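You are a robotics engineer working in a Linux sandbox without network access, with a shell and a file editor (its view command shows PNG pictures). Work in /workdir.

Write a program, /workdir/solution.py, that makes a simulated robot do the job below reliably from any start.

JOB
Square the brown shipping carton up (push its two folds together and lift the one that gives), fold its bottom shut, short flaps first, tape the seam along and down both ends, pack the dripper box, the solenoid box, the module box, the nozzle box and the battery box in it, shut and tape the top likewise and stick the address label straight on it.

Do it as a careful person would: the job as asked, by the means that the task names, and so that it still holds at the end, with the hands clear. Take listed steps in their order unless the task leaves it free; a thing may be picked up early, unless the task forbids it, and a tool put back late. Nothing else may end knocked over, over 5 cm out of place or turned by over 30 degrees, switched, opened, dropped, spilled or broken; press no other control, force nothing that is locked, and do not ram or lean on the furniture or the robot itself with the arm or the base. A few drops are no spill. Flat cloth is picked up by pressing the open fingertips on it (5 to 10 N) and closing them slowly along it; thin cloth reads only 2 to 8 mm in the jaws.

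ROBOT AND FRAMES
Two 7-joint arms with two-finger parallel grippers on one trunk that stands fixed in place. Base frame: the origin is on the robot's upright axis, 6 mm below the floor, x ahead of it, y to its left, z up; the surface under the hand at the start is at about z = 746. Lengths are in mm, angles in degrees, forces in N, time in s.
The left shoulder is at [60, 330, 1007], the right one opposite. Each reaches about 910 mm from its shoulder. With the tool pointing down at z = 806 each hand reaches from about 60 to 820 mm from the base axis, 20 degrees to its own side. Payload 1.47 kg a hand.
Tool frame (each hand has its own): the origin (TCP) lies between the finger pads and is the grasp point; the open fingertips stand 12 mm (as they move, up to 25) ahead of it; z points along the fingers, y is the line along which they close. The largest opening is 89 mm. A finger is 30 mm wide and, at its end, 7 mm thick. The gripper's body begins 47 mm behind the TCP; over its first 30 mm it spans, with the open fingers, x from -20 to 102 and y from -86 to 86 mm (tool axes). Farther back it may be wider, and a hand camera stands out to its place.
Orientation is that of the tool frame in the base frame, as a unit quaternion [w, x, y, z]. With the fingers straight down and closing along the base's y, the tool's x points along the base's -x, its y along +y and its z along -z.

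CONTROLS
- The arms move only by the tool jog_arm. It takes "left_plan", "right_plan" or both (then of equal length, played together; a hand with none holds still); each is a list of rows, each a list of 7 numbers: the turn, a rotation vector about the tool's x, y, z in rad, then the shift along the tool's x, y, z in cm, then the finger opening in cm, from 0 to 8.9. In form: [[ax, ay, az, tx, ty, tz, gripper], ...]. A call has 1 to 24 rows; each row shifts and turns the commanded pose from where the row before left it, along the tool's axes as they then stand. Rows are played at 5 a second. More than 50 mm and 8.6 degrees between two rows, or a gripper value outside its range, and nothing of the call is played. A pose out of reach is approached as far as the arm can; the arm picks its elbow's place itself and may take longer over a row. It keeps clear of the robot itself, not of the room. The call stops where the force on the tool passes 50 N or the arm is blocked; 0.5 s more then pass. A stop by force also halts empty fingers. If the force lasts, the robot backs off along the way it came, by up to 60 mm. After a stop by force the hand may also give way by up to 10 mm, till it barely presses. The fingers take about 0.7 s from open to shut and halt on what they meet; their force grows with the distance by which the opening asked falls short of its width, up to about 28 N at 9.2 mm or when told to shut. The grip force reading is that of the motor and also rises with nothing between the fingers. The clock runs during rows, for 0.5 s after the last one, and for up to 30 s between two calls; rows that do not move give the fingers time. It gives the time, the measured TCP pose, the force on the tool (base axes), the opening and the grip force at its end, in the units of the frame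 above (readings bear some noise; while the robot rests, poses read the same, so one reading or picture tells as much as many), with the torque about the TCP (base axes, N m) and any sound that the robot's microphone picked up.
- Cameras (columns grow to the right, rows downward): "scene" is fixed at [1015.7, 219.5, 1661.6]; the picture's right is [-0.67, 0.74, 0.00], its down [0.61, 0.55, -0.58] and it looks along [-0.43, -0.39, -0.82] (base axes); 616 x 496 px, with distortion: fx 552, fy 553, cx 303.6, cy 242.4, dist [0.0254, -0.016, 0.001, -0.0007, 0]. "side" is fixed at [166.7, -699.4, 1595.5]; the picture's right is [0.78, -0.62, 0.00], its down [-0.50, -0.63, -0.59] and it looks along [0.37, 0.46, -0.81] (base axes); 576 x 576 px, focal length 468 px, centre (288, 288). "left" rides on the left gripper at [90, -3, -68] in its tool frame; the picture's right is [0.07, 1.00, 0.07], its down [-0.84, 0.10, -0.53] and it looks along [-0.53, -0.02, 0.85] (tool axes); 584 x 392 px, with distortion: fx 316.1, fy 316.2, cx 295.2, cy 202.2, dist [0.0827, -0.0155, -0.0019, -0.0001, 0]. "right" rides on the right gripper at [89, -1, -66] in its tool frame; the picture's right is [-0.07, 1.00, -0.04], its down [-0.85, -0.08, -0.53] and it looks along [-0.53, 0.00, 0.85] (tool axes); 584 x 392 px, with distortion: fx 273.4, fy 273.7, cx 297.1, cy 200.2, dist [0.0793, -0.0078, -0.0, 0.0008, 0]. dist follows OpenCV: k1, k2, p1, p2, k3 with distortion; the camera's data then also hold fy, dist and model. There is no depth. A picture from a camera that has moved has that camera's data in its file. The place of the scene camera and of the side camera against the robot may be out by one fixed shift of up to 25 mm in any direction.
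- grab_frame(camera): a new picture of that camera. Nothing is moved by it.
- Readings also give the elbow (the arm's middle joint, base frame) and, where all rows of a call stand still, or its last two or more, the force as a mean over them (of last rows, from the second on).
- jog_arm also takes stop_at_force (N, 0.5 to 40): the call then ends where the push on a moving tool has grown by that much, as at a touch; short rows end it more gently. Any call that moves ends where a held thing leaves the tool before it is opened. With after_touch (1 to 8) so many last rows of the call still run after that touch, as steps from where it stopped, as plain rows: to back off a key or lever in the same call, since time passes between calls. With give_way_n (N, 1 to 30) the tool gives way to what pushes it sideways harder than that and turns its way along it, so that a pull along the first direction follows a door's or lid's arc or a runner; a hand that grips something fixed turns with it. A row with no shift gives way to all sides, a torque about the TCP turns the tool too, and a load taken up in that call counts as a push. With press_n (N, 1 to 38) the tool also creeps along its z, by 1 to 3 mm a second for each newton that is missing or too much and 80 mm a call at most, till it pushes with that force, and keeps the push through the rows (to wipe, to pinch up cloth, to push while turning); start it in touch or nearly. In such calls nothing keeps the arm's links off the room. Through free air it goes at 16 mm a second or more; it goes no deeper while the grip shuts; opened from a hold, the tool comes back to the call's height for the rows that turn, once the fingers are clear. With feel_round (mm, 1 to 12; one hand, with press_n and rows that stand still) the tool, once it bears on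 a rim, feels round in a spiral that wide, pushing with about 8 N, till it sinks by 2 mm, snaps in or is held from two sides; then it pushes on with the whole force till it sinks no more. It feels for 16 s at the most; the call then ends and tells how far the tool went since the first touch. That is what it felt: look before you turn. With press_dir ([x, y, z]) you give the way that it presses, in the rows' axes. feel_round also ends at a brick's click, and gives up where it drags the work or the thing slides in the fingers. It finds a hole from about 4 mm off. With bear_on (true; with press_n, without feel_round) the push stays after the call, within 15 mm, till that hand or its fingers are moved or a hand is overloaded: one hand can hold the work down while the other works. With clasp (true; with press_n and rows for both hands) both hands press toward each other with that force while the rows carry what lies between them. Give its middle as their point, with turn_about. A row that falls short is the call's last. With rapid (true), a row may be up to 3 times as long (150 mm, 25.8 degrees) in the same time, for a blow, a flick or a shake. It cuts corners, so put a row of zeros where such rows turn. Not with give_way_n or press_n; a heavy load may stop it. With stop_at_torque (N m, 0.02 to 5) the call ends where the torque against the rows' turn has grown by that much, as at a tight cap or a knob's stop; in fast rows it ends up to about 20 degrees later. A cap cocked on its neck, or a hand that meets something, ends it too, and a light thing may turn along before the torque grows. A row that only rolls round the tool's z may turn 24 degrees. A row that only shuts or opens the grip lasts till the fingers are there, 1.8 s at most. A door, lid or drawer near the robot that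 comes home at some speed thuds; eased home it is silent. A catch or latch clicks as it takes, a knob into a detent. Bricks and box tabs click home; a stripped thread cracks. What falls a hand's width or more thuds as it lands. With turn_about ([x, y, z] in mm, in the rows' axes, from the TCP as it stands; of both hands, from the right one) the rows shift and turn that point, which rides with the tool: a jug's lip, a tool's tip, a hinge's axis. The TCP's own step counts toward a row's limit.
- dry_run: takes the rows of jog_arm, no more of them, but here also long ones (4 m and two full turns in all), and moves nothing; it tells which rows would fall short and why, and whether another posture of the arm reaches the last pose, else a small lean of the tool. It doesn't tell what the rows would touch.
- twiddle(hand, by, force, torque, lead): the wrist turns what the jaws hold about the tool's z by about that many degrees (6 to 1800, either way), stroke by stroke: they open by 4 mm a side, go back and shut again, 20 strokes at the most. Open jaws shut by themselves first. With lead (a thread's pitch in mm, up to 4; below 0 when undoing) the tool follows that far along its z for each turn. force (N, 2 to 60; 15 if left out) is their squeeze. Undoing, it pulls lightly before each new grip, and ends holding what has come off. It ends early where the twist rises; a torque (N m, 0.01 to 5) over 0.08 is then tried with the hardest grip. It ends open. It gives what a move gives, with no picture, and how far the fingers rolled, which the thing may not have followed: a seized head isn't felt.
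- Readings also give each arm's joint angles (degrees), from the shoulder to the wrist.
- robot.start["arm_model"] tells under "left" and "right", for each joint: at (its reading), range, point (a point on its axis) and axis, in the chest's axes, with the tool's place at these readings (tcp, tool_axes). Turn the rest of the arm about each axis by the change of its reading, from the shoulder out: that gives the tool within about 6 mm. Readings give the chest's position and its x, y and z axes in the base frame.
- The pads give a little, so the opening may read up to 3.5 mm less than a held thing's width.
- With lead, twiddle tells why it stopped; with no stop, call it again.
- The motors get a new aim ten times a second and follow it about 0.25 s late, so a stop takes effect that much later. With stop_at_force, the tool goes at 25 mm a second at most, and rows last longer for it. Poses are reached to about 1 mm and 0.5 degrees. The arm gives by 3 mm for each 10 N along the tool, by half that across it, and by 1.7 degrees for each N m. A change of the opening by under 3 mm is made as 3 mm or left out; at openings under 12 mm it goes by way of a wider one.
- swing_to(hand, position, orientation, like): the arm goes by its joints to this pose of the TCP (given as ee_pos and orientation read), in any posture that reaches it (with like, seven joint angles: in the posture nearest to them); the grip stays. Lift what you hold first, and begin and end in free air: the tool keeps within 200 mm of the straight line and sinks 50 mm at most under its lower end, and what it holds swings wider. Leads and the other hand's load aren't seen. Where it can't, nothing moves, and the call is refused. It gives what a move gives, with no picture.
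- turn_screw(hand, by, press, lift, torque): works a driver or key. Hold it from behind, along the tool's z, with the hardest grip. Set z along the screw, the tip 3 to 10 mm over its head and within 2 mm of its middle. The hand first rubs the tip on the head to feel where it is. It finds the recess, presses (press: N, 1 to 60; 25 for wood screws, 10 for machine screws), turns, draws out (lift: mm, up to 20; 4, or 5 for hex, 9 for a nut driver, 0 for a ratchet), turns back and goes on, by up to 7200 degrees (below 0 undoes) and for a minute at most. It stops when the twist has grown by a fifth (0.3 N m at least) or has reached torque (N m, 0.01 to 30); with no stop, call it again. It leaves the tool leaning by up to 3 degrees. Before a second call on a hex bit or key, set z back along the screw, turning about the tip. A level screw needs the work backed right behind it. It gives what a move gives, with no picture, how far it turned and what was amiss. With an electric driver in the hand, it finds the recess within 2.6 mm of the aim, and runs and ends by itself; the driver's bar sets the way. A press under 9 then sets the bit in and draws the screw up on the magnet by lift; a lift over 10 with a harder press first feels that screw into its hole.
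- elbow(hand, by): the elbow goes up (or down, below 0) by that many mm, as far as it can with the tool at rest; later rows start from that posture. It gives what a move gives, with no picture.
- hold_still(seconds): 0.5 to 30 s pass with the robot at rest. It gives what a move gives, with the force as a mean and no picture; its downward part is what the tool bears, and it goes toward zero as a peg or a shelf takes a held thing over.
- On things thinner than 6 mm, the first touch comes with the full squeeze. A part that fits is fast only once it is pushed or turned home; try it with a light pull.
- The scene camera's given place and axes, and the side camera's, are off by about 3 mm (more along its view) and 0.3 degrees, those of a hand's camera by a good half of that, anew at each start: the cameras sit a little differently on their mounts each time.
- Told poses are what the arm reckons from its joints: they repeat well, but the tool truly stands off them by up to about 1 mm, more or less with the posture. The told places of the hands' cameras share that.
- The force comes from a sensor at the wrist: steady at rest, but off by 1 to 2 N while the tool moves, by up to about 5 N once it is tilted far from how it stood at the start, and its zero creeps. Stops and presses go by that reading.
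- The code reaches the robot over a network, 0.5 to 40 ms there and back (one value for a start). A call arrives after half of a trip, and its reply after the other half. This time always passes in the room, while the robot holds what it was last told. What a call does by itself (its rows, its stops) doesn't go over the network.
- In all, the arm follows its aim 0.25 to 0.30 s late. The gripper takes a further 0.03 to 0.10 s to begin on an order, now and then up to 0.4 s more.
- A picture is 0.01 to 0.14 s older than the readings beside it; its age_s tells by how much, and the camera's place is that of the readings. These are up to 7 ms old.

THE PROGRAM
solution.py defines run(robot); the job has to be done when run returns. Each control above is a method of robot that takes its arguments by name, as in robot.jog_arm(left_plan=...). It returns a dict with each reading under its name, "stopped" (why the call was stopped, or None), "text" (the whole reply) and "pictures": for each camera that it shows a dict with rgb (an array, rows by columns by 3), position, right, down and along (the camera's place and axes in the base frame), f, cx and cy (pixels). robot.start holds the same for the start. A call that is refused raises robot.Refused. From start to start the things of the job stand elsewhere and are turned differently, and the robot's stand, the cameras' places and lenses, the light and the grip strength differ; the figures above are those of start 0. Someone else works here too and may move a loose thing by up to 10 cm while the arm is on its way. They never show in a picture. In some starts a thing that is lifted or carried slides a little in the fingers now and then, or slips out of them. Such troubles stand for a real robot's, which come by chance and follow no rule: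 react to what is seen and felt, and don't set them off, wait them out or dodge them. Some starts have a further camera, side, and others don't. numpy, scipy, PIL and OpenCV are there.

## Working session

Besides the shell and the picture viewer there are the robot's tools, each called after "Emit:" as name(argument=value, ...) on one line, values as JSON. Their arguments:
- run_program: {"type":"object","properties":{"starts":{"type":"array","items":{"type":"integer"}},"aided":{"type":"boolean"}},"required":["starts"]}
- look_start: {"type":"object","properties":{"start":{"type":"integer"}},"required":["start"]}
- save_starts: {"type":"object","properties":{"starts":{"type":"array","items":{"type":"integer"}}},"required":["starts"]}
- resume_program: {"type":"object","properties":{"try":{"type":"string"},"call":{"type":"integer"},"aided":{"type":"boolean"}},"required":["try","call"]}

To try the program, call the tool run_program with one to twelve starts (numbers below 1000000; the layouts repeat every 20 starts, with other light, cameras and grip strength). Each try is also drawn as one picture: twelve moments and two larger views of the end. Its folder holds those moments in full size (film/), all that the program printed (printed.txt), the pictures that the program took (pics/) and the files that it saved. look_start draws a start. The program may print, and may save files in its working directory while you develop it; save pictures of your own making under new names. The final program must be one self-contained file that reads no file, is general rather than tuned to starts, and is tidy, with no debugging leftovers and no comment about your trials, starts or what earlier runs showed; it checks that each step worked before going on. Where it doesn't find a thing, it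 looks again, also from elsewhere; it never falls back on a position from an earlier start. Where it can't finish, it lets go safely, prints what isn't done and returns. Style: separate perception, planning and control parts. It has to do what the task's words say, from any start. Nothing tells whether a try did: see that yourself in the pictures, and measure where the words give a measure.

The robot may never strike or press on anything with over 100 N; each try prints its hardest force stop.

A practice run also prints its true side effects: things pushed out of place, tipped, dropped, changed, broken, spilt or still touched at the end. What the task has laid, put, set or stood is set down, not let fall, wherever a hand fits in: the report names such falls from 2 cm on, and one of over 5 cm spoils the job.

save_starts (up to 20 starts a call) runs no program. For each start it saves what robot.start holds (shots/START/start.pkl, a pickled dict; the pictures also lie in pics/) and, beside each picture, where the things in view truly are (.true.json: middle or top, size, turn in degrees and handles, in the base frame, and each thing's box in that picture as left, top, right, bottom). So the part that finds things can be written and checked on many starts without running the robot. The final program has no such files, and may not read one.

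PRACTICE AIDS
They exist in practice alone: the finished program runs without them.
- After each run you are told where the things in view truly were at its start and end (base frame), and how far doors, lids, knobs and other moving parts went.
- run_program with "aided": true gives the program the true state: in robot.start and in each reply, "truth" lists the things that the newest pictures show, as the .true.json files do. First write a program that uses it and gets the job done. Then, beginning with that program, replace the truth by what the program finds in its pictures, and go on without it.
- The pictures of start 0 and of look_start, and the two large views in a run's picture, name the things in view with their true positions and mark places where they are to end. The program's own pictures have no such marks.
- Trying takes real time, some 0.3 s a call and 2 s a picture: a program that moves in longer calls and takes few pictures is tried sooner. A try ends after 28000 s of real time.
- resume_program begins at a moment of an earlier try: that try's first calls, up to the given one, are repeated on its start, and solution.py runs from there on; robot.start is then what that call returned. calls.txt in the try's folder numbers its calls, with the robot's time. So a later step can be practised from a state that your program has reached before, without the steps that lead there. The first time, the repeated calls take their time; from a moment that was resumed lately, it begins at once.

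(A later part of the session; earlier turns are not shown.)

```bash
cd /workdir && cat b mk ed.py && cat parts/70_run.py parts/60_job.py
```

```text
#!/bin/bash
# [UNTIL=word] ./b "devfile ..." [try call]
( cat parts/*.py; echo "RESUME = ('$2', ${3:-0}); UNTIL = '$UNTIL'"; cat parts_dev/dev.py parts_dev/main.py; for f in $1; do cat parts_dev/$f.py; done ) > solution.py; python3 -m py_compile solution.py
#!/bin/bash
# mk k... : mock scenes, brief
./b mockjob; cp solution.py /tmp/mocksol.py
for k in "$@"; do ( OMP_NUM_THREADS=1 OPENBLAS_NUM_THREADS=1 python3 mock.py $k > /tmp/mk$k.txt 2>&1 ) & [ $(jobs -r | wc -l) -ge 2 ] && wait -n; done; wait
for k in "$@"; do echo "--- $k $(grep '^==' /tmp/mk$k.txt | tail -1) $(grep '^  chose' /tmp/mk$k.txt | sed 's/  chose//; s/place to work/S/; s/room to turn t/U/; s/\.0//g' | tr '\n' ';')"; grep -q 'label on' /tmp/mk$k.txt || grep -v '^  \|^Trace\|^==\|^$\| end, real' /tmp/mk$k.txt | tail -${N:-3} | cut -c1-240; done
def sub(p,*pairs):
    import glob
    p=p if '/' in p else glob.glob('/workdir/parts/'+p+'*')[0]; s=open(p).read()
    for a,b in pairs:
        if isinstance(a,tuple):
            i=s.index(a[0]); j=s.index(a[1],i) if a[1] else len(s); s=s[:i]+b+s[j:]
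        else:
            assert a in s,a; s=s.replace(a,b)
    open(p,'w').write(s)


def run(robot):
    job = Job(Hands(robot))
    steps = job.steps()
    for index, (_, step) in enumerate(steps):
        try:
            step()
        except (Failed, robot.Refused) as trouble:
            job.let_go()
            print(f"gave up: {trouble}")
            print("not done: " + "; ".join(name for name, _ in steps[index:]))
            return
    job.clear_hands()
    print("the carton is packed, taped and labelled")

# ======================================================================================
# THE JOB
# ======================================================================================

class Job:
    """The steps of the job. Each looks first, acts, and checks what came of it."""

    def __init__(self, hands):
        self.hands, self.scene = hands, Scene(hands.planner)
        self.lookout = Lookout(hands, self.scene)
        self.unloaded, self.gun_home = {}, None

    def steps(self):
        return [("survey the bench", self.lookout.survey), ("square the carton", self.square),
                ("stand the carton up", self.stand_up), ("fold the bottom shut", partial(self.fold, 120, 3)),
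                ("tape the bottom", self.tape), ("turn the carton over", self.turn_over),
                *[(f"pack the {name} box", partial(self.pack, name)) for name in BOX_SIZES],
                ("fold the top shut", partial(self.fold, 104, 9)), ("tape the top", self.tape),
                ("stick the label on", self.stick_label)]

    def clear_hands(self, hands=(LEFT, RIGHT)):
        for hand in hands:
            self.hands.withdraw(hand, self.scene.level + 270)

    def insist(self, action, mend=None, hands=(LEFT, RIGHT), tries=3):
        """Do something; if it fails, take the hands clear, mend what has to be mended, and begin it anew."""
        for _ in range(tries - 1):
            try:
                return action()
            except Failed as trouble:
                print(f"trying again: {trouble}")
                self.clear_hands(hands)
                if mend:
                    mend()
        return action()

    def set_down(self, hand, pose, touch=3):
        """Lower a held thing to a pose, till it stands, and let go of it."""
        hands = self.hands
        if not hands.move({hand: shifted(pose, -Z * 14)}, step=10, touch=touch) or hands.pose(hand).p[2] > pose.p[2] + 20:
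            raise Failed(f"the {hands.loads[hand].name} does not come to stand where it should")
        hands.unload(hand)
        hands.grip(hand, pose.g)

    def put_on_bench(self, hand, pose, touch=3):
        hands = self.hands
        hands.reach(hand, [from_above(pose)], NEAR_THINGS)
        hands.move({hand: shifted(pose, Z * 50)}, step=20)
        self.set_down(hand, pose, touch)
        hands.shift(hand, Z * 110)

    def put_back(self, hand, load):
        self.put_on_bench(hand, opened(load.grasp, max(load.grasp.g + 10, 56)), 7)

    def let_go(self):
        """Put back whatever is still held, and take the hands clear."""
        self.clear_hands()
        for hand, load in list(self.hands.loads.items()):
            with contextlib.suppress(Failed):
                self.put_back(hand, load)

    def press_along(self, paths, force, travel, step):
        """Bear down at the start of paths, given by hand, and keep that depth along them."""
        hands = self.hands
        for hand in paths:
            hands.bear(hand, -Z, force, self.unloaded[hand], travel)
        hands.move({hand: [shifted(pose, hands.aim[hand].p - path[0].p) for pose in path[1:]]
                    for hand, path in paths.items()}, step=step)

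    def tare(self, *hands):
        self.unloaded.update({hand: self.hands.force(hand) for hand in hands})

    def check_clasp(self, carton):
        if min((self.hands.force(hand) - self.unloaded[hand]) @ carton.R[:, 0] * OUTWARD[hand] for hand in OTHER) < 3.5:
            raise Failed("the hands have no hold of the carton")

    # ---- erecting and turning the carton ----

    def drag(self, flat):
        (reach, slide, leave), goal = self.scene.dragging(flat)
        self.hands.approach_both(whole([reach, slide, leave]), NEAR_THINGS)
        self.hands.play(reach)
        self.tare(LEFT, RIGHT)
        self.press_along(slide.paths, 8, 20, slide.step)
        self.hands.play(leave)
        self.scene.obstacles["carton"] = goal
        self.hands.park(LEFT)

    def open_up(self):
        hands, scene = self.hands, self.scene
        for drags_left in (3, 2, 1, 0):
            flat = self.lookout.flat_carton()
            margin, plan = scene.squaring(flat)
            if margin > 2 * drags_left:
                break
            if not drags_left:
                raise Failed("the carton does not come to lie where it can be squared")
            self.drag(flat)
        stages, tube = plan
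        hands.approach_both(whole(stages), NEAR_THINGS)
        if hands.play(*stages[:2]):
            raise Failed("a finger has met something beside the fold")
        self.tare(LEFT, RIGHT)
        hands.play(stages[2])
        self.check_clasp(flat)
        hands.play(*stages[3:-1])
        hands.wait(14)
        hands.play(stages[-1])
        scene.note_carton(tube)
        if abs(self.lookout.carton(LEFT, "tube")[1]) > 14:
            raise Failed("the carton does not stay square")

    def square(self):
        self.insist(self.open_up)

    def tip(self, goal, turn):
        hands, start = self.hands, self.scene.carton
        stages = chosen([self.scene.tipping(start, goal, turn)], "room to clasp the carton")
        reach, squeeze, carry, land, release, leave = stages
        hands.approach_both(whole(stages), NEAR_THINGS)
        if hands.play(reach):
            raise Failed("a hand has met something beside the carton")
        self.tare(LEFT, RIGHT)
        hands.play(squeeze)
        self.check_clasp(start)
        hands.play(carry, land)
        hands.move({hand: shifted(hands.aim[hand], goal.R[:, 0] * OUTWARD[hand] * 6) for hand in OTHER}, step=3)
        hands.play(release, leave)
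        self.scene.note_carton(goal)

    def tip_from(self, state, goal, turn):
        self.insist(partial(self.tip, goal, turn), partial(self.lookout.carton, LEFT, state))

    def stand_up(self):
        self.tip_from("tube", self.scene.standing_place(), 90)
        self.lookout.carton(RIGHT, "open")

    def turn_over(self):
        lying, upright, turn = self.scene.turning()
        self.tip_from("taped", lying, turn)
        self.insist(partial(self.tip, upright, turn))
        self.hands.park(RIGHT)
        self.lookout.carton(LEFT, "open")

    # ---- shutting and taping ----

    def lead_flaps(self, paths, upright=True):
        """From above, lead flaps along paths, given by hand; bear down on the edges of those that stand upright."""
        hands = self.hands
        self.tare(*paths)
        hands.move({hand: path[1] for hand, path in paths.items()}, step=8)
        if upright:
            self.press_along({hand: path[1:6] for hand, path in paths.items()}, 12, 7, 9)
        hands.move({hand: path[6 if upright else 2:] for hand, path in paths.items()}, step=9)

    def fold_short(self, crease_angle, crease_time):
        hands, flaps = self.hands, Flaps(self.scene.carton)
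        paths = {hand: flaps.short(hand, crease_angle) for hand in OTHER}
        hands.approach_both(paths, NEAR_CARTON)
        self.lead_flaps(paths)
        hands.wait(crease_time)
        hands.move({hand: flaps.off_short(hand, crease_angle) for hand in OTHER})

    def fold_long(self, upright=True):
        """Fold the long flaps over the short ones. The left hand is left holding them."""
        hands, flaps, touched = self.hands, Flaps(self.scene.carton), (*NEAR_CARTON, LEFT, RIGHT)
        hands.approach(LEFT, [flaps.left_path()], touched, self.scene.taping(flaps.carton)[1])
        over, high, low, down = (flaps.across_short(above) for above in (135, 60, 15, -7))
        hands.approach(RIGHT, [[over, down, over] + flaps.near()], touched, hands.bulk(LEFT, flaps.far()))
        if upright:
            hands.move({RIGHT: shifted(down, Z * 65)})
            hands.move({RIGHT: down}, step=10)
        self.lead_flaps({LEFT: flaps.far()[:-3]}, upright)
        if upright:
            hands.move({RIGHT: [low, high, over]}, step=25)
        hands.move({LEFT: flaps.far()[-3:]}, step=9)
        hands.bear(LEFT, -Z, 12, self.unloaded[LEFT], 20)

        hands.move({RIGHT: flaps.near()[0]})
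        self.lead_flaps({RIGHT: flaps.near()}, upright)
        hands.bear(RIGHT, -Z, 10, self.unloaded[RIGHT], 14)
        hands.move({LEFT: flaps.to_seam()}, step=15)
        hands.bear(LEFT, -Z, 13, self.unloaded[LEFT], 22)
        hands.shift(RIGHT, Z * 70 + flaps.u * 40)
        self.scene.note_carton(flaps.carton, shut=True)
        self.lookout.carton(RIGHT, "shut")

    def fold(self, crease_angle, crease_time):
        self.insist(partial(self.fold_short, crease_angle, crease_time), partial(self.lookout.carton, RIGHT, "open"))
        self.fold_long()

    def take_gun(self):
        hands = self.hands
        gun = self.lookout.gun()
        grasps = gun_grasps(gun)
        grasp = grasps[hands.approach(RIGHT, [from_above(pose) for pose in grasps], ("gun", "bench"))]
        if hands.move({RIGHT: grasp}, step=10, touch=8):
            raise Failed("the fingers have come down on the tape gun")
        if not hub_lies_at(hands.look(RIGHT), gun):
            raise Failed("the tape gun has been moved")
        if not 12 < hands.grip(RIGHT, 0) < 32:
            hands.grip(RIGHT, grasp.g)
            raise Failed("the fingers have missed the tape gun")
        hands.load(RIGHT, "gun", gun_balls(gun_as_held()))
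        self.gun_home = self.gun_home or hands.loads[RIGHT]
        hands.shift(RIGHT, Z * 12, step=3)
        hands.shift(RIGHT, Z * 100, step=25)

    def present_gun(self):
        """Bring the gun to the start of its run, and return that run for the gun as it sits in the fingers."""
        hands, carton, held = self.hands, self.scene.carton, gun_as_held()
        if RIGHT not in hands.loads:
            self.take_gun()
        hands.approach(RIGHT, [TapeRun(carton, held).path()], (*NEAR_CARTON, LEFT), hands.bulk(LEFT, [Flaps(carton).on_corner(0)]))
        gun = fit_held_gun(hands.look(RIGHT), held.carried_by(hands.pose(RIGHT)))
        return TapeRun(carton, gun.relative_to(hands.pose(RIGHT)) if gun else held)

    def return_gun(self):
        if self.gun_home:
            if RIGHT not in self.hands.loads:
                self.take_gun()
            self.put_back(RIGHT, self.gun_home)
            self.gun_home = None

    def lay_tape(self):
        hands, flaps = self.hands, Flaps(self.scene.carton)
        way = self.insist(self.present_gun, hands=[RIGHT], tries=4)
        hands.bear(LEFT, -Z, 20, self.unloaded[LEFT], 16)

        hands.move({RIGHT: way.lead_in()}, step=25)
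        self.tare(RIGHT)
        hands.bear(RIGHT, way.ahead, 6.5, self.unloaded[RIGHT], 25)
        hands.move({RIGHT: way.climb(way.place(hands.aim[RIGHT])[0])}, step=6)
        hands.bear(RIGHT, -Z, 7, self.unloaded[RIGHT], 10)
        top = way.place(hands.aim[RIGHT])[1]
        hands.move({RIGHT: way.first_half(top)}, step=8)

        hands.move({LEFT: flaps.to_corner()}, step=18)
        hands.bear(LEFT, -Z, 20, self.unloaded[LEFT], 26)
        hands.move({RIGHT: way.second_half(top)}, step=7)
        hands.bear(RIGHT, -way.ahead, 6.5, hands.force(RIGHT), 22)
        hands.move({RIGHT: way.descent(way.place(hands.aim[RIGHT])[0])}, step=6)
        hands.move({RIGHT: way.cut()}, step=20)
        hands.move({LEFT: flaps.on_corner(90)})

        self.insist(self.return_gun)
        if not self.lookout.tape_holds():
            raise Failed("the tape does not lie along the seam and down both ends")

    def hold_shut_again(self):
        self.insist(self.return_gun)
        self.fold_long(upright=False)

    def tape(self):
        self.insist(self.lay_tape, self.hold_shut_again)

    # ---- packing ----

    def lift_box(self, name, hand, grasp):
        hands, box = self.hands, self.scene.obstacles[name]
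        hands.reach(hand, [from_above(grasp)], NEAR_THINGS)
        hands.move({hand: shifted(grasp, Z * 50)})
        if hands.move({hand: grasp}, step=10, touch=6):
            raise Failed(f"the fingers have come down on something at the {name} box")
        if not box_lies_at(hands.look(hand), name, box):
            raise Failed(f"the {name} box has been moved")
        held = box.relative_to(grasp)
        if not hands.grip_gently(hand, 2 * np.abs(held.R[1]) @ held.half):
            hands.grip(hand, grasp.g)
            raise Failed(f"the fingers have missed the {name} box")
        hands.load(hand, name, np.array([[*held.at(side * held.half[0] / 2, 0, 0), 34] for side in (-1, 1)]))
        hands.shift(hand, Z * 10, step=5)
        hands.shift(hand, Z * 100, step=30)

    def take_box(self, name):
        """Lift a box with a grip that suits packing; one that lies awkwardly is first moved to a better place."""
        scene = self.scene
        box = self.lookout.box(name)
        holds = scene.packing_holds(box)
        if first_good(scene.packing_grips(name, box, holds), 10)[0] < 3:
            hand, grasp, pose = scene.relay(name, box, holds)
            self.lift_box(name, hand, grasp)
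            self.put_on_bench(hand, pose)
            box = self.lookout.box(name)
        self.lift_box(name, *chosen(scene.packing_grips(name, box, holds), f"way to take the {name} box", 10))

    def bring_in(self, name):
        """Set a box into the carton, unless it has slipped into it."""
        hands, scene = self.hands, self.scene
        if hands.loads:
            self.lookout.packed(next(iter(hands.loads)), scene.packed)
        elif not scene.in_carton(scene.obstacles[name]):
            self.take_box(name)
        for hand, (_, box, grasp) in list(hands.loads.items()):
            overhead, pose = chosen([scene.setting(hand, box.relative_to(grasp))], f"room for the {name} box in the carton")
            hands.reach(hand, [[overhead, pose]], NEAR_CARTON)
            self.set_down(hand, pose)
            hands.shift(hand, Z * 42, step=10)
            hands.move({hand: overhead})

    def pack(self, name):
        hands, scene = self.hands, self.scene
        self.insist(partial(self.bring_in, name), tries=5)
        del scene.obstacles[name]
        nearest = min(OTHER, key=lambda hand: norm(hands.pose(hand).p - scene.carton.centre))
        self.insist(partial(self.lookout.packed, nearest, [name]))

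    # ---- labelling ----

    def take_label(self):
        hands, label = self.hands, self.lookout.label()
        back = -label.R[:, 0]
        paths = [from_above(shifted(grasp, back * 45), 60) + [grasp] for grasp in (opened(pose, 30) for pose in label_grasps(label))]
        _, before, grasp = paths[hands.reach(LEFT, paths, NEAR_LABEL)]
        hands.move({LEFT: before})
        if hands.move({LEFT: grasp}, step=10, touch=6):
            hands.move({LEFT: before})
            raise Failed("the fingers have met the label feeder")
        hands.grip(LEFT, 0)
        hands.load(LEFT, "label", np.array([(x, 0, z, 32) for x in (-25, 25) for z in (45, 95)]))
        hands.shift(LEFT, (back + Z) * 30, step=4)
        hands.shift(LEFT, back * 20 + Z * 90, step=15)
        if share([hands.look(LEFT)], "white", Block(label.at(10, 0, 0), label.R, vec(30, 40, 0)).points(8)) > 0.4:
            hands.unload(LEFT)
            raise Failed("the label has stayed on the feeder")

    def press_label(self, way, along, across=0):
        self.hands.move({RIGHT: [shifted(self.hands.aim[RIGHT], Z * 12), way.pressing(along, across, 12), way.pressing(along, across)]}, step=15)
        self.hands.bear(RIGHT, -Z, 9, self.unloaded[RIGHT], 12)

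    def stick_label(self):
        hands, scene = self.hands, self.scene
        self.insist(self.take_label, hands=[LEFT])
        ways = [Labelling(scene.carton, side, flip) for side in (-1, 1) for flip in (1, -1)]
        way = ways[hands.reach(LEFT, [way.laying() + way.leaving() for way in ways], NEAR_CARTON)]
        hands.approach(RIGHT, [[way.pressing(120, 0, 70), way.pressing(38), way.pressing(-38)]],
                       (*NEAR_CARTON, LEFT), hands.bulk(LEFT, way.laying()))
        self.tare(RIGHT)
        hands.move({LEFT: way.laying()}, step=8)
        self.press_label(way, 38)
        self.press_label(way, 10)
        hands.unload(LEFT)
        hands.move({LEFT: way.leaving()}, step=8)
        for along, across in ((-38, 0), (-38, 30), (0, 30), (38, 30), (38, -30), (0, -30), (-38, -30)):
            self.press_label(way, along, across)
        hands.shift(RIGHT, Z * 90)
        if not label_lies_at(self.lookout.picture(RIGHT, way.place.centre, 280), way.place):
            raise Failed("the label does not lie straight on the carton")
```

```bash
cd /workdir && cat parts/10_geometry.py parts/20_perception.py parts/22_things.py
```

```text
"""Erect, pack, tape and label a shipping carton with two arms.

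The file has five parts: geometry, perception, planning, control and the job itself.
Lengths are in mm, angles in degrees and forces in N, all in the robot's base frame.
"""
import contextlib
import copy
import itertools
import math
import re
from collections import namedtuple
from functools import lru_cache, partial

import cv2
import numpy as np
from scipy import ndimage, optimize
from scipy.spatial import distance
from scipy.spatial.transform import Rotation

# ======================================================================================
# GEOMETRY
# ======================================================================================

LEFT, RIGHT = "left", "right"
OTHER = {LEFT: RIGHT, RIGHT: LEFT}
OUTWARD = {LEFT: -1, RIGHT: 1}
X, Y, Z = np.eye(3)
WIDE = 89.0

Pose = namedtuple("Pose", "p R g")
Pose.__doc__ = "Place of the TCP, axes of the tool (columns) and finger opening."


class Failed(Exception):
    """A step of the job cannot be done or did not work."""


def score_of(pair):
    return pair[0]


def vec(*values):
    return np.array(values, float)


def norm(v):
    return float(np.linalg.norm(v))


def unit(v):
    return np.asarray(v, float) / norm(v)


def sind(angle):
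    return math.sin(math.radians(angle))


def cosd(angle):
    return math.cos(math.radians(angle))


def heading(yaw):
    return vec(cosd(yaw), sind(yaw), 0)


def yaw_of(v):
    return math.degrees(math.atan2(v[1], v[0]))


def wrap(angle, period=360.0):
    return (angle + period / 2) % period - period / 2


def at_height(p, z):
    return vec(p[0], p[1], z)


def rot(axis, angle):
    return Rotation.from_rotvec(unit(axis) * math.radians(angle)).as_matrix()


def frame(z, x):
    """Axes with the given z and with x as near to the given one as can be."""
    z = unit(z)
    x = unit(x - z * np.dot(x, z))
    return np.column_stack([x, np.cross(z, x), z])


def angle_between(Ra, Rb):
    return math.degrees(Rotation.from_matrix(Ra.T @ Rb).magnitude())


def shifted(pose, by):
    return pose._replace(p=pose.p + by)


def opened(pose, opening):
    return pose._replace(g=opening)


def turned(pose, R, about):
    return Pose(about + R @ (pose.p - about), R @ pose.R, pose.g)


def tip_reach(opening):
    """How far the fingertips stand ahead of the TCP; they swing on 55 mm links."""
    return math.sqrt(55.0 ** 2 - (opening / 2 - 9.5) ** 2) - 29.6


def tip_pose(point, R, opening=0.0, x=0.0, y=0.0):
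    """The pose that brings the spot (x, y) of the plane of the fingertips to a point."""
    return Pose(point - R @ vec(x, y, tip_reach(opening)), R, opening)


def touching(point, normal, R, opening=0.0):
    """The pose in which the fingertips touch a plane, their middle right over a point of it."""
    proud = np.abs(normal @ R[:, :2]) @ vec(15, opening / 2 + 7)
    return tip_pose(point + normal * proud, R, opening)


def densify(starts, paths, step, turn):
    """Cut the paths of one or two hands into equally many rows that are short enough."""
    rows = {hand: [] for hand in paths}
    last = dict(starts)
    for i in range(max(map(len, paths.values()))):
        goal = {hand: path[min(i, len(path) - 1)] for hand, path in paths.items()}
        count = max(1, *(math.ceil(max(norm(goal[h].p - last[h].p) / step,
                                       angle_between(last[h].R, goal[h].R) / turn) - 1e-6) for h in paths))
        for hand in paths:
            a, b = last[hand], goal[hand]
            twist = Rotation.from_matrix(a.R.T @ b.R).as_rotvec()
            for t in np.arange(1, count + 1) / count:
                rows[hand].append(Pose(a.p + (b.p - a.p) * t, a.R @ Rotation.from_rotvec(twist * t).as_matrix(), b.g))
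        last = goal
    return rows


class Block(namedtuple("Block", "centre R half")):
    """A cuboid: its middle, its axes (columns) and half of its size along each."""

    def distance(self, points):
        beyond = np.abs((points - self.centre) @ self.R) - self.half
        return np.linalg.norm(np.maximum(beyond, 0), axis=-1) + np.minimum(beyond.max(-1), 0)

    def corners(self):
        return self.centre + np.array(list(itertools.product((-1, 1), repeat=3))) * self.half @ self.R.T

    def points(self, pitch):
        ticks = [np.linspace(-h, h, 1 + math.ceil(2 * h / pitch)) for h in self.half]
        return self.centre + np.array(list(itertools.product(*ticks))) @ self.R.T

    @property
    def yaw(self):
        return yaw_of(self.R[:, 0])

    def at(self, x, y, z):
        return self.centre + self.R @ vec(x, y, z)

    def relative_to(self, pose):
        return Block(pose.R.T @ (self.centre - pose.p), pose.R.T @ self.R, self.half)

    def carried_by(self, pose):
        return Block(pose.p + pose.R @ self.centre, pose.R @ self.R, self.half)

    def carrier(self, centre, R, opening=0.0):
        """For a block given in the tool's frame, the pose that brings it to a place."""
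        return Pose(centre - R @ self.R.T @ self.centre, R @ self.R.T, opening)


def spanning(x, y, z, origin=np.zeros(3), R=np.eye(3)):
    """The block that covers three ranges of a frame."""
    ranges = np.array([x, y, z], float)
    return Block(origin + R @ ranges.mean(1), R, np.abs(ranges[:, 1] - ranges[:, 0]) / 2)


def hand_blocks(opening):
    """The gripper in the tool's frame: tips, fingers, links, knuckles, then body, plug, camera and wrist."""
    tip, inner, outer = tip_reach(opening), opening / 2, 52 + 0.38 * opening
    steps = ((inner + 7, (tip - 9, tip)), (inner + 13, (-47, tip - 9)), (inner + 21, (-47, tip - 42)),
             (inner + 32, (-55, tip - 50)), (outer, (-80, -33 - opening * .2)))
    jaws = [spanning((-15, 15), (side * inner, side * y), z) for y, z in steps for side in (-1, 1)]
    return jaws + [spanning((-23, 23), (-51, 51), (-155, -47)), spanning((-57, 37), (-20, 20), (-119, -83)),
                   spanning((73, 110), (-13, 13), (-100, -66)), spanning((-38, 38), (-38, 38), (-295, -119))]


# The carton's frame lies in the middle of its four walls: x along the seam, from left to right, z up.
END, SIDE, LID = 112.0, 92.0, 48.0
FLAP, SHORT_HINGE, LONG_HINGE = 90.0, 42.0, 46.0
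LYING, STANDING, UPRIGHT = 93.0, 137.0, 49.0
FLAT_HALF, TAPE = vec(201, 137, 6), 24.0

# The tape gun's frame, as it lies: x along the handle toward the roller, z down.
GUN_HALF, GUN_GRIP, GUN_ROLL, GUN_ROLLER = vec(154, 63, 29), vec(-58, 16.5, 0), vec(38, -9, 0), vec(143, 52, 0)

# The label's x runs from its free end toward the back of the feeder.
LABEL_HALF, FEEDER_HALF, LABEL_BEND = vec(57, 45.5, 0.2), vec(59, 60, 37.5), 38.0

BOX_SIZES = {"dripper": vec(80, 50, 40), "solenoid": vec(75, 44, 44), "module": vec(70, 45, 34),
             "nozzle": vec(65, 42, 30), "battery": vec(60, 54, 22)}


def placed(point, z, yaw, half):
    return Block(at_height(point, z), rot(Z, yaw), half)


def carton_at(point, z, yaw):
    return placed(point, z, yaw, vec(END, SIDE, LID))


def gun_blocks(gun):
    """The handle, the roll and the nose."""
    return [spanning(x, y, (-29, 29), gun.centre, gun.R)
            for x, y in (((-154, -16), (3, 30)), ((-17, 93), (-39, 45)), ((8, 68), (-64, 45)), ((93, 156), (0, 65)))]


def label_blocks(label):
    """The label with a rim around it, and the space under it, which is not to be reached from above."""
    return [Block(label.at(0, 0, -FEEDER_HALF[2]), label.R, at_height(LABEL_HALF + 5, FEEDER_HALF[2]))]


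def feeder_under(label):
    return Block(label.at(25.5, 0, -FEEDER_HALF[2]), label.R, FEEDER_HALF)


# ======================================================================================
# PERCEPTION
# ======================================================================================

def sample_pixels(image, pixels):
    flat = pixels.astype(np.float32).reshape(-1, 2)
    values = cv2.remap(image, np.pad(flat, ((0, -len(flat) % 1024), (0, 0))).reshape(-1, 1024, 2), None, cv2.INTER_LINEAR)
    return values.reshape((-1,) + image.shape[2:])[:len(flat)].reshape(pixels.shape[:-1] + image.shape[2:])


class View:
    """One picture together with the camera that took it."""

    def __init__(self, picture):
        self.rgb = np.asarray(picture["rgb"])
        self.position = vec(*picture["position"])
        self.axes = np.array([picture["right"], picture["down"], picture["along"]], float)
        self.K = np.array([[picture["f"], 0, picture["cx"]],
                           [0, picture.get("fy", picture["f"]), picture["cy"]], [0, 0, 1.]])
        self.distortion = vec(*picture.get("dist", np.zeros(5)))
        red, green, blue = np.log(cv2.GaussianBlur(self.rgb.astype(np.float32), (0, 0), 0.7) + 8).transpose(2, 0, 1)
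        self.tones = np.dstack([(red + green + blue) / 3, red - green, green - blue])
        self.free = np.pad(np.ones((self.rgb.shape[0] - 4, self.rgb.shape[1] - 4), np.float32), 2)
        self.masks = None

    def depth(self, points):
        return (points - self.position) @ self.axes[2]

    def project(self, points):
        local = (np.asarray(points, float) - self.position) @ self.axes.T
        depth = np.maximum(local[..., 2], 1e-3)
        x, y = local[..., 0] / depth, local[..., 1] / depth
        r2 = np.minimum(x * x + y * y, 2.5)
        k1, k2, p1, p2, k3 = self.distortion
        gain = 1 + r2 * (k1 + r2 * (k2 + r2 * k3))
        x, y = np.clip(x, -9, 9), np.clip(y, -9, 9)
        return np.stack([self.K[0, 0] * (x * gain + 2 * p1 * x * y + p2 * (r2 + 2 * x * x)) + self.K[0, 2],
                         self.K[1, 1] * (y * gain + p1 * (r2 + 2 * y * y) + 2 * p2 * x * y) + self.K[1, 2]], -1)

    def rays(self, pixels):
        flat = cv2.undistortPoints(np.asarray(pixels, float).reshape(-1, 1, 2), self.K, self.distortion).reshape(-1, 2)
        return np.column_stack([flat, np.ones(len(flat))]) @ self.axes

    def on_level(self, pixels, z):
        rays = self.rays(pixels)
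        return self.position + rays * ((z - self.position[2]) / rays[:, 2:])

    def sample(self, points, image):
        """An image of the picture's size at an array of points."""
        return sample_pixels(image, self.project(points))

    def sees(self, points):
        return self.sample(points, self.free) > 0.99

    def cover(self, blocks):
        """Mark what some blocks hide."""
        for block in blocks:
            points = block._replace(half=block.half + 2).points(25)
            points = points[self.depth(points) > 25]
            if len(points) > 2:
                cv2.fillConvexPoly(self.free, cv2.convexHull(self.project(points).astype(np.int32)), 0)


def level_grid(origin, yaw, along, across):
    """Points on the level of the origin, by their distances along a heading and to its left."""
    return origin + np.asarray(along)[:, None, None] * heading(yaw) + np.asarray(across)[None, :, None] * heading(yaw + 90)


Edge = namedtuple("Edge", "yaw distance")


def bench_edge(views, level, yaws, distances):
    """The line, by its outward heading and its distance from the robot, past which warm wood gives way to grey."""
    found = []
    for yaw in yaws:
        grid = level_grid(Z * level, yaw, distances, np.arange(-1000, 1000, 16))
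        total = np.zeros(len(distances) - 3)
        for view in views:
            warmth, seen = view.sample(grid, view.tones)[..., 1:].sum(-1), view.sees(grid)
            beyond = np.maximum.accumulate(np.where(seen, warmth, -1)[::-1])[::-1]
            total += (np.clip(warmth[:-3] - beyond[3:], 0, 0.15) * (seen[:-3] & seen[3:] & (beyond[3:] < 0.3))).sum(1)
        total = ndimage.uniform_filter1d(total, 3)
        found.append((total.max(), Edge(yaw, distances[total.argmax():][:4].mean())))
    strength, edge = max(found)
    if strength < 0.8:
        raise Failed("an edge of the bench is not to be seen")
    return edge


def find_bench(views, level):
    """The bench, from its left end and its front edge."""
    end = bench_edge(views, level, np.arange(56, 125.), np.arange(250, 1000, 4.))
    front = bench_edge(views, level, end.yaw + np.arange(85, 96.), np.arange(-560, -120, 4.))
    return spanning((-front.distance, 730 - front.distance), (end.distance - 1400, end.distance), (level - 100, level),
                    R=rot(Z, front.yaw - 180))


COLOURS = {"dripper": (-0.45, 0.42), "solenoid": (0.68, 0.12), "module": (-0.45, 0.02), "nozzle": (-0.28, -0.40),
           "battery": (0.14, 0.9), "tape": (0.42, 0.66), "grey": (0.0, 0.0)}


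def wood_tone(view):
    warm = view.tones[(view.free > 0) & (view.tones[..., 1:].sum(-1) > 0.2)]
    return np.median(warm, 0) if len(warm) > 500 else vec(4.7, 0.16, 0.26)


def colour_masks(view):
    """For each of the known colours, and for wood or board, the pixels that are nearest to it."""
    if view.masks is None:
        wood = wood_tone(view)
        cast = np.clip(wood[1:] - (0.15, 0.24), -0.12, 0.12) / 2
        palette = {**{name: cast + colour for name, colour in COLOURS.items()}, "wood": wood[1:]}
        nearest = np.argmin([np.square(view.tones[..., 1:] - colour.astype(np.float32)).sum(-1) for colour in palette.values()], 0)
        view.masks = {name: nearest == i for i, name in enumerate(palette)}
        view.masks["white"] = view.masks["grey"] & (view.tones[..., 0] > wood[0] + 0.15)
        view.masks["dark"] = view.masks["grey"] & (view.tones[..., 0] < wood[0] - 0.15)
    return view.masks


def blobs(view, mask, z, least_area):
    """The middles of a mask's patches on a level, with their areas there."""
    mask = cv2.morphologyEx((mask * view.free).astype(np.uint8), cv2.MORPH_OPEN, np.ones((3, 3)))
    _, _, stats, middles = cv2.connectedComponentsWithStats(mask)
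    if len(middles) < 2:
        return []
    points = view.on_level(middles[1:], z)
    areas = stats[1:, cv2.CC_STAT_AREA] * (view.depth(points) / view.K[0, 0]) ** 2
    return [(area, point) for area, point in zip(areas, points)
            if area > least_area and 0 < view.depth(point) < 900 and point[0] > 150]


def seeds(views, masks, z, least_area, apart, most):
    """A few separate places where the masks have large patches."""
    found = []
    for _, point in sorted((blob for pair in zip(views, masks) for blob in blobs(*pair, z, least_area)), key=lambda b: -b[0]):
        if all(norm(point - other) > apart for other in found):
            found.append(point)
    return found[:most]


class Outlines:
    """Tells how much weight of some pictures lies within the outlines of convex shapes."""

    def __init__(self, views, weights):
        self.views = views
        self.sums = [np.pad(np.cumsum(weight * view.free, 1, dtype=np.float32), ((1, 1), (0, 0)))
                     for view, weight in zip(views, weights)]

    def weight(self, points, about):
        """The weight within the outline of some points, per square mm at the distance of `about`."""
        total = 0.0
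        for view, sums in zip(self.views, self.sums):
            if view.depth(about) > 60:
                hull = cv2.convexHull(view.project(points).astype(np.float32))[:, 0]
                sides = np.roll(hull, -1, 0) - hull
                pixels = hull + sides * np.linspace(1 / 64, 63 / 64, 32)[:, None, None] + (-0.5, 1)
                running = ndimage.map_coordinates(sums, pixels.T[::-1], order=1, mode="nearest").mean(1)
                total += running @ sides[:, 1] * (view.depth(about) / view.K[0, 0]) ** 2
        return total


def climb(score, starts, steps, keep=2):
    """The best score near the most promising starts, and the parameters that give it."""
    results = []
    for start in sorted(starts, key=score)[-keep:]:
        simplex = np.vstack([np.zeros(len(steps)), np.eye(len(steps))])
        result = optimize.minimize(lambda x: -score(start + x * steps), simplex[0], method="Nelder-Mead",
                                   options={"initial_simplex": simplex, "xatol": 0.02, "fatol": np.inf, "maxfev": 250})
        results.append((-result.fun, start + result.x * steps))
    return max(results, key=score_of)


def share(views, name, points):
    """The largest part of some points that one of the views shows in a colour."""
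    return max(np.mean(view.sees(points) * view.sample(points, colour_masks(view)[name].astype(np.float32))) for view in views)


def box_outlines(views, name):
    return Outlines(views, [1.15 * masks[name] - 0.85 * masks["wood"] + 0.3 * masks["white"] - 0.15 for masks in map(colour_masks, views)])


def find_box(views, name, level, elsewhere=()):
    """A box that lies on any of its faces, outside some blocks; None if it is not to be seen."""
    found = []
    for seed in seeds(views, [colour_masks(view)[name] for view in views], level + 25, 500, 50, 5):
        if any(block.distance(seed) < 0 for block in elsewhere):
            continue
        seeing = [view for view in views if view.sees(seed[None])[0]] or views
        outlines = box_outlines(seeing, name)
        for order, odds in (((0, 1, 2), 1.0), ((0, 2, 1), 0.93), ((1, 2, 0), 0.93)):
            def box(x):
                half = BOX_SIZES[name][list(order)] * np.clip(x[3], 0.88, 1.12) / 2
                return placed(x, level + half[2], x[2], half)
            score, best = climb(lambda x: outlines.weight(box(x).corners(), seed),
                                [vec(*seed[:2], yaw, 1) for yaw in range(0, 180, 15)], vec(6, 6, 8, 0.05))
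            if share(seeing, name, box(best).points(8)) > 0.3:
                found.append((odds * score / len(seeing), box(best)))
    return max(found, key=score_of, default=(0, None))[1]


def box_lies_at(view, name, box):
    """Whether a picture from between the fingers shows a box where it was seen before."""
    outlines, start = box_outlines([view], name), vec(*box.centre[:2], box.yaw)
    score, best = climb(lambda x: outlines.weight(placed(x, box.centre[2], x[2], box.half).corners(), box.centre), [start], vec(6, 6, 8))
    box_lies_at.r = score, (at_height(best, 0) - at_height(start, 0)) @ box.R, best[2] - start[2]
    return score > 0 and norm((best - start)[:2]) < 10


def circle(radius):
    return radius * np.array([heading(angle) for angle in range(0, 361, 15)])


def red_parts(gun):
    """The face of the hub, and the handle."""
    parts = (GUN_ROLL + circle(37) - 27 * Z, spanning((-150, -23), (6.5, 26.5), (-14, 14)).corners())
    return [gun.centre + part @ gun.R.T for part in parts]


def red_cores(gun):
    return [part.mean(0) + (part - part.mean(0)) * 0.7 for part in red_parts(gun)]


def hub_lies_at(view, gun):
    """Whether what a picture from close by shows of the place of the gun's hub is red."""
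    hub = red_cores(gun)[0]
    return share([view], "solenoid", hub) >= 0.6 * view.sees(hub).mean()


def find_gun(views, level):
    def gun_of(x):
        R = rot(Z, x[2]) @ rot(X, 180)
        return Block(at_height(x, level + GUN_HALF[2]) - R @ GUN_ROLL, R, GUN_HALF)

    outlines = Outlines(views, [2.0 * colour_masks(view)["solenoid"] - 1 for view in views])
    found = []
    for seed in seeds(views, [colour_masks(view)["solenoid"] for view in views], level + 56, 1500, 50, 4):
        score, best = climb(lambda x: sum(outlines.weight(part, seed) for part in red_parts(gun_of(x))),
                            [vec(*seed[:2], yaw) for yaw in range(0, 360, 6)], vec(5, 5, 3))
        if min(share(views, "solenoid", core) for core in red_cores(gun_of(best))) >= 0.5:
            found.append((score, gun_of(best)))
    return max(found, key=score_of, default=(0, None))[1]


def over_bench(view, bench):
    """The pixels that look onto the bench, or onto something that stands on it."""
    mask = np.zeros(view.free.shape, np.uint8)
    points = Block(bench.at(0, 0, bench.half[2]), bench.R, (bench.half - 12) * (1, 1, 0)).points(20)
    cv2.fillConvexPoly(mask, cv2.convexHull(view.project(points[view.depth(points) > 100]).astype(np.int32)), 1)
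    return mask > 0


def white_outlines(views):
    masks = [colour_masks(view)["white"].astype(np.uint8) for view in views]
    return Outlines(views, [2.0 * cv2.morphologyEx(mask, cv2.MORPH_CLOSE, np.ones((5, 5))) - 1 for mask in masks])


def label_lies_at(view, place):
    """Whether the label lies near a place and in line with it."""
    white, start = white_outlines([view]), vec(*place.centre[:2], place.yaw)
    score, best = climb(lambda x: white.weight(placed(x, place.centre[2], x[2], LABEL_HALF).corners(), place.centre),
                        [start], vec(6, 6, 5))
    return score > 2000 and (np.abs(best - start) < (20, 20, 7)).all()


def find_label(views, bench):
    """The white label on its dark feeder."""
    z = bench.at(0, 0, bench.half[2])[2] + 2 * FEEDER_HALF[2] + 0.4
    masks, zones = [colour_masks(view) for view in views], [over_bench(view, bench) for view in views]
    white = white_outlines(views)
    dark = Outlines(views, [(2.0 * mask["dark"] - 1) * zone for mask, zone in zip(masks, zones)])
    found = []
    for seed in seeds(views, [mask["dark"] & zone for mask, zone in zip(masks, zones)], z, 1500, 80, 4):
        def score(x):
            label = placed(x, z, x[2], LABEL_HALF)
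            feeder, hidden = feeder_under(label), Block(label.at(12, 0, 0), label.R, LABEL_HALF - 12 * X)
            return (white.weight(label.corners(), seed)
                    + 0.3 * (dark.weight(feeder.corners(), seed) - dark.weight(hidden.corners(), seed)))

        middles = [point for point in seeds(views, [mask["white"] for mask in masks], z, 2000, 25, 30) if norm(point - seed) < 110]
        if middles:
            value, best = climb(score, [vec(*point[:2], yaw) for point in middles for yaw in range(0, 360, 20)], vec(6, 6, 6), 3)
            label = placed(best, z, best[2], LABEL_HALF)
            rim = Block(label.at(72, 0, 0), label.R, vec(5, 45, 0))
            if share(views, "white", label.points(6)) > 0.35 and share(views, "dark", rim.points(5)) > 0.4:
                found.append((value, label))
    return max(found, key=score_of, default=(0, None))[1]


def find_leaflet(views, bench):
    """The leaflet's stand, as a block behind the sheet that leans on it."""
    level, half = bench.at(0, 0, bench.half[2])[2], vec(60, 210, 148)
    zones = [over_bench(view, bench) for view in views]
    masks = [colour_masks(view)["grey"] & ~colour_masks(view)["dark"] & zone for view, zone in zip(views, zones)]
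    outlines = Outlines(views, [(2.0 * mask - 1) * zone for mask, zone in zip(masks, zones)])

    def sheet(x, thickness):
        return spanning((0, thickness), (-half[1], half[1]), (0, 2 * half[2]), at_height(x, level), rot(Z, x[2]) @ rot(Y, 27))

    found = []
    for seed in seeds(views, masks, level, 15000, 120, 3):
        starts = [vec(*point[:2], yaw) for yaw in range(-40, 41, 10)
                  for point in level_grid(seed, yaw, (-170, -110, -50), (-120, -60, 0, 60, 120)).reshape(-1, 3)]
        found.append(climb(lambda x: outlines.weight(sheet(x, 0).points(150), bench.centre), starts, vec(25, 25, 5)))
    score, best = max(found, key=score_of, default=(0, None))
    return sheet(best, 2 * half[0]) if score > 0 else None
```

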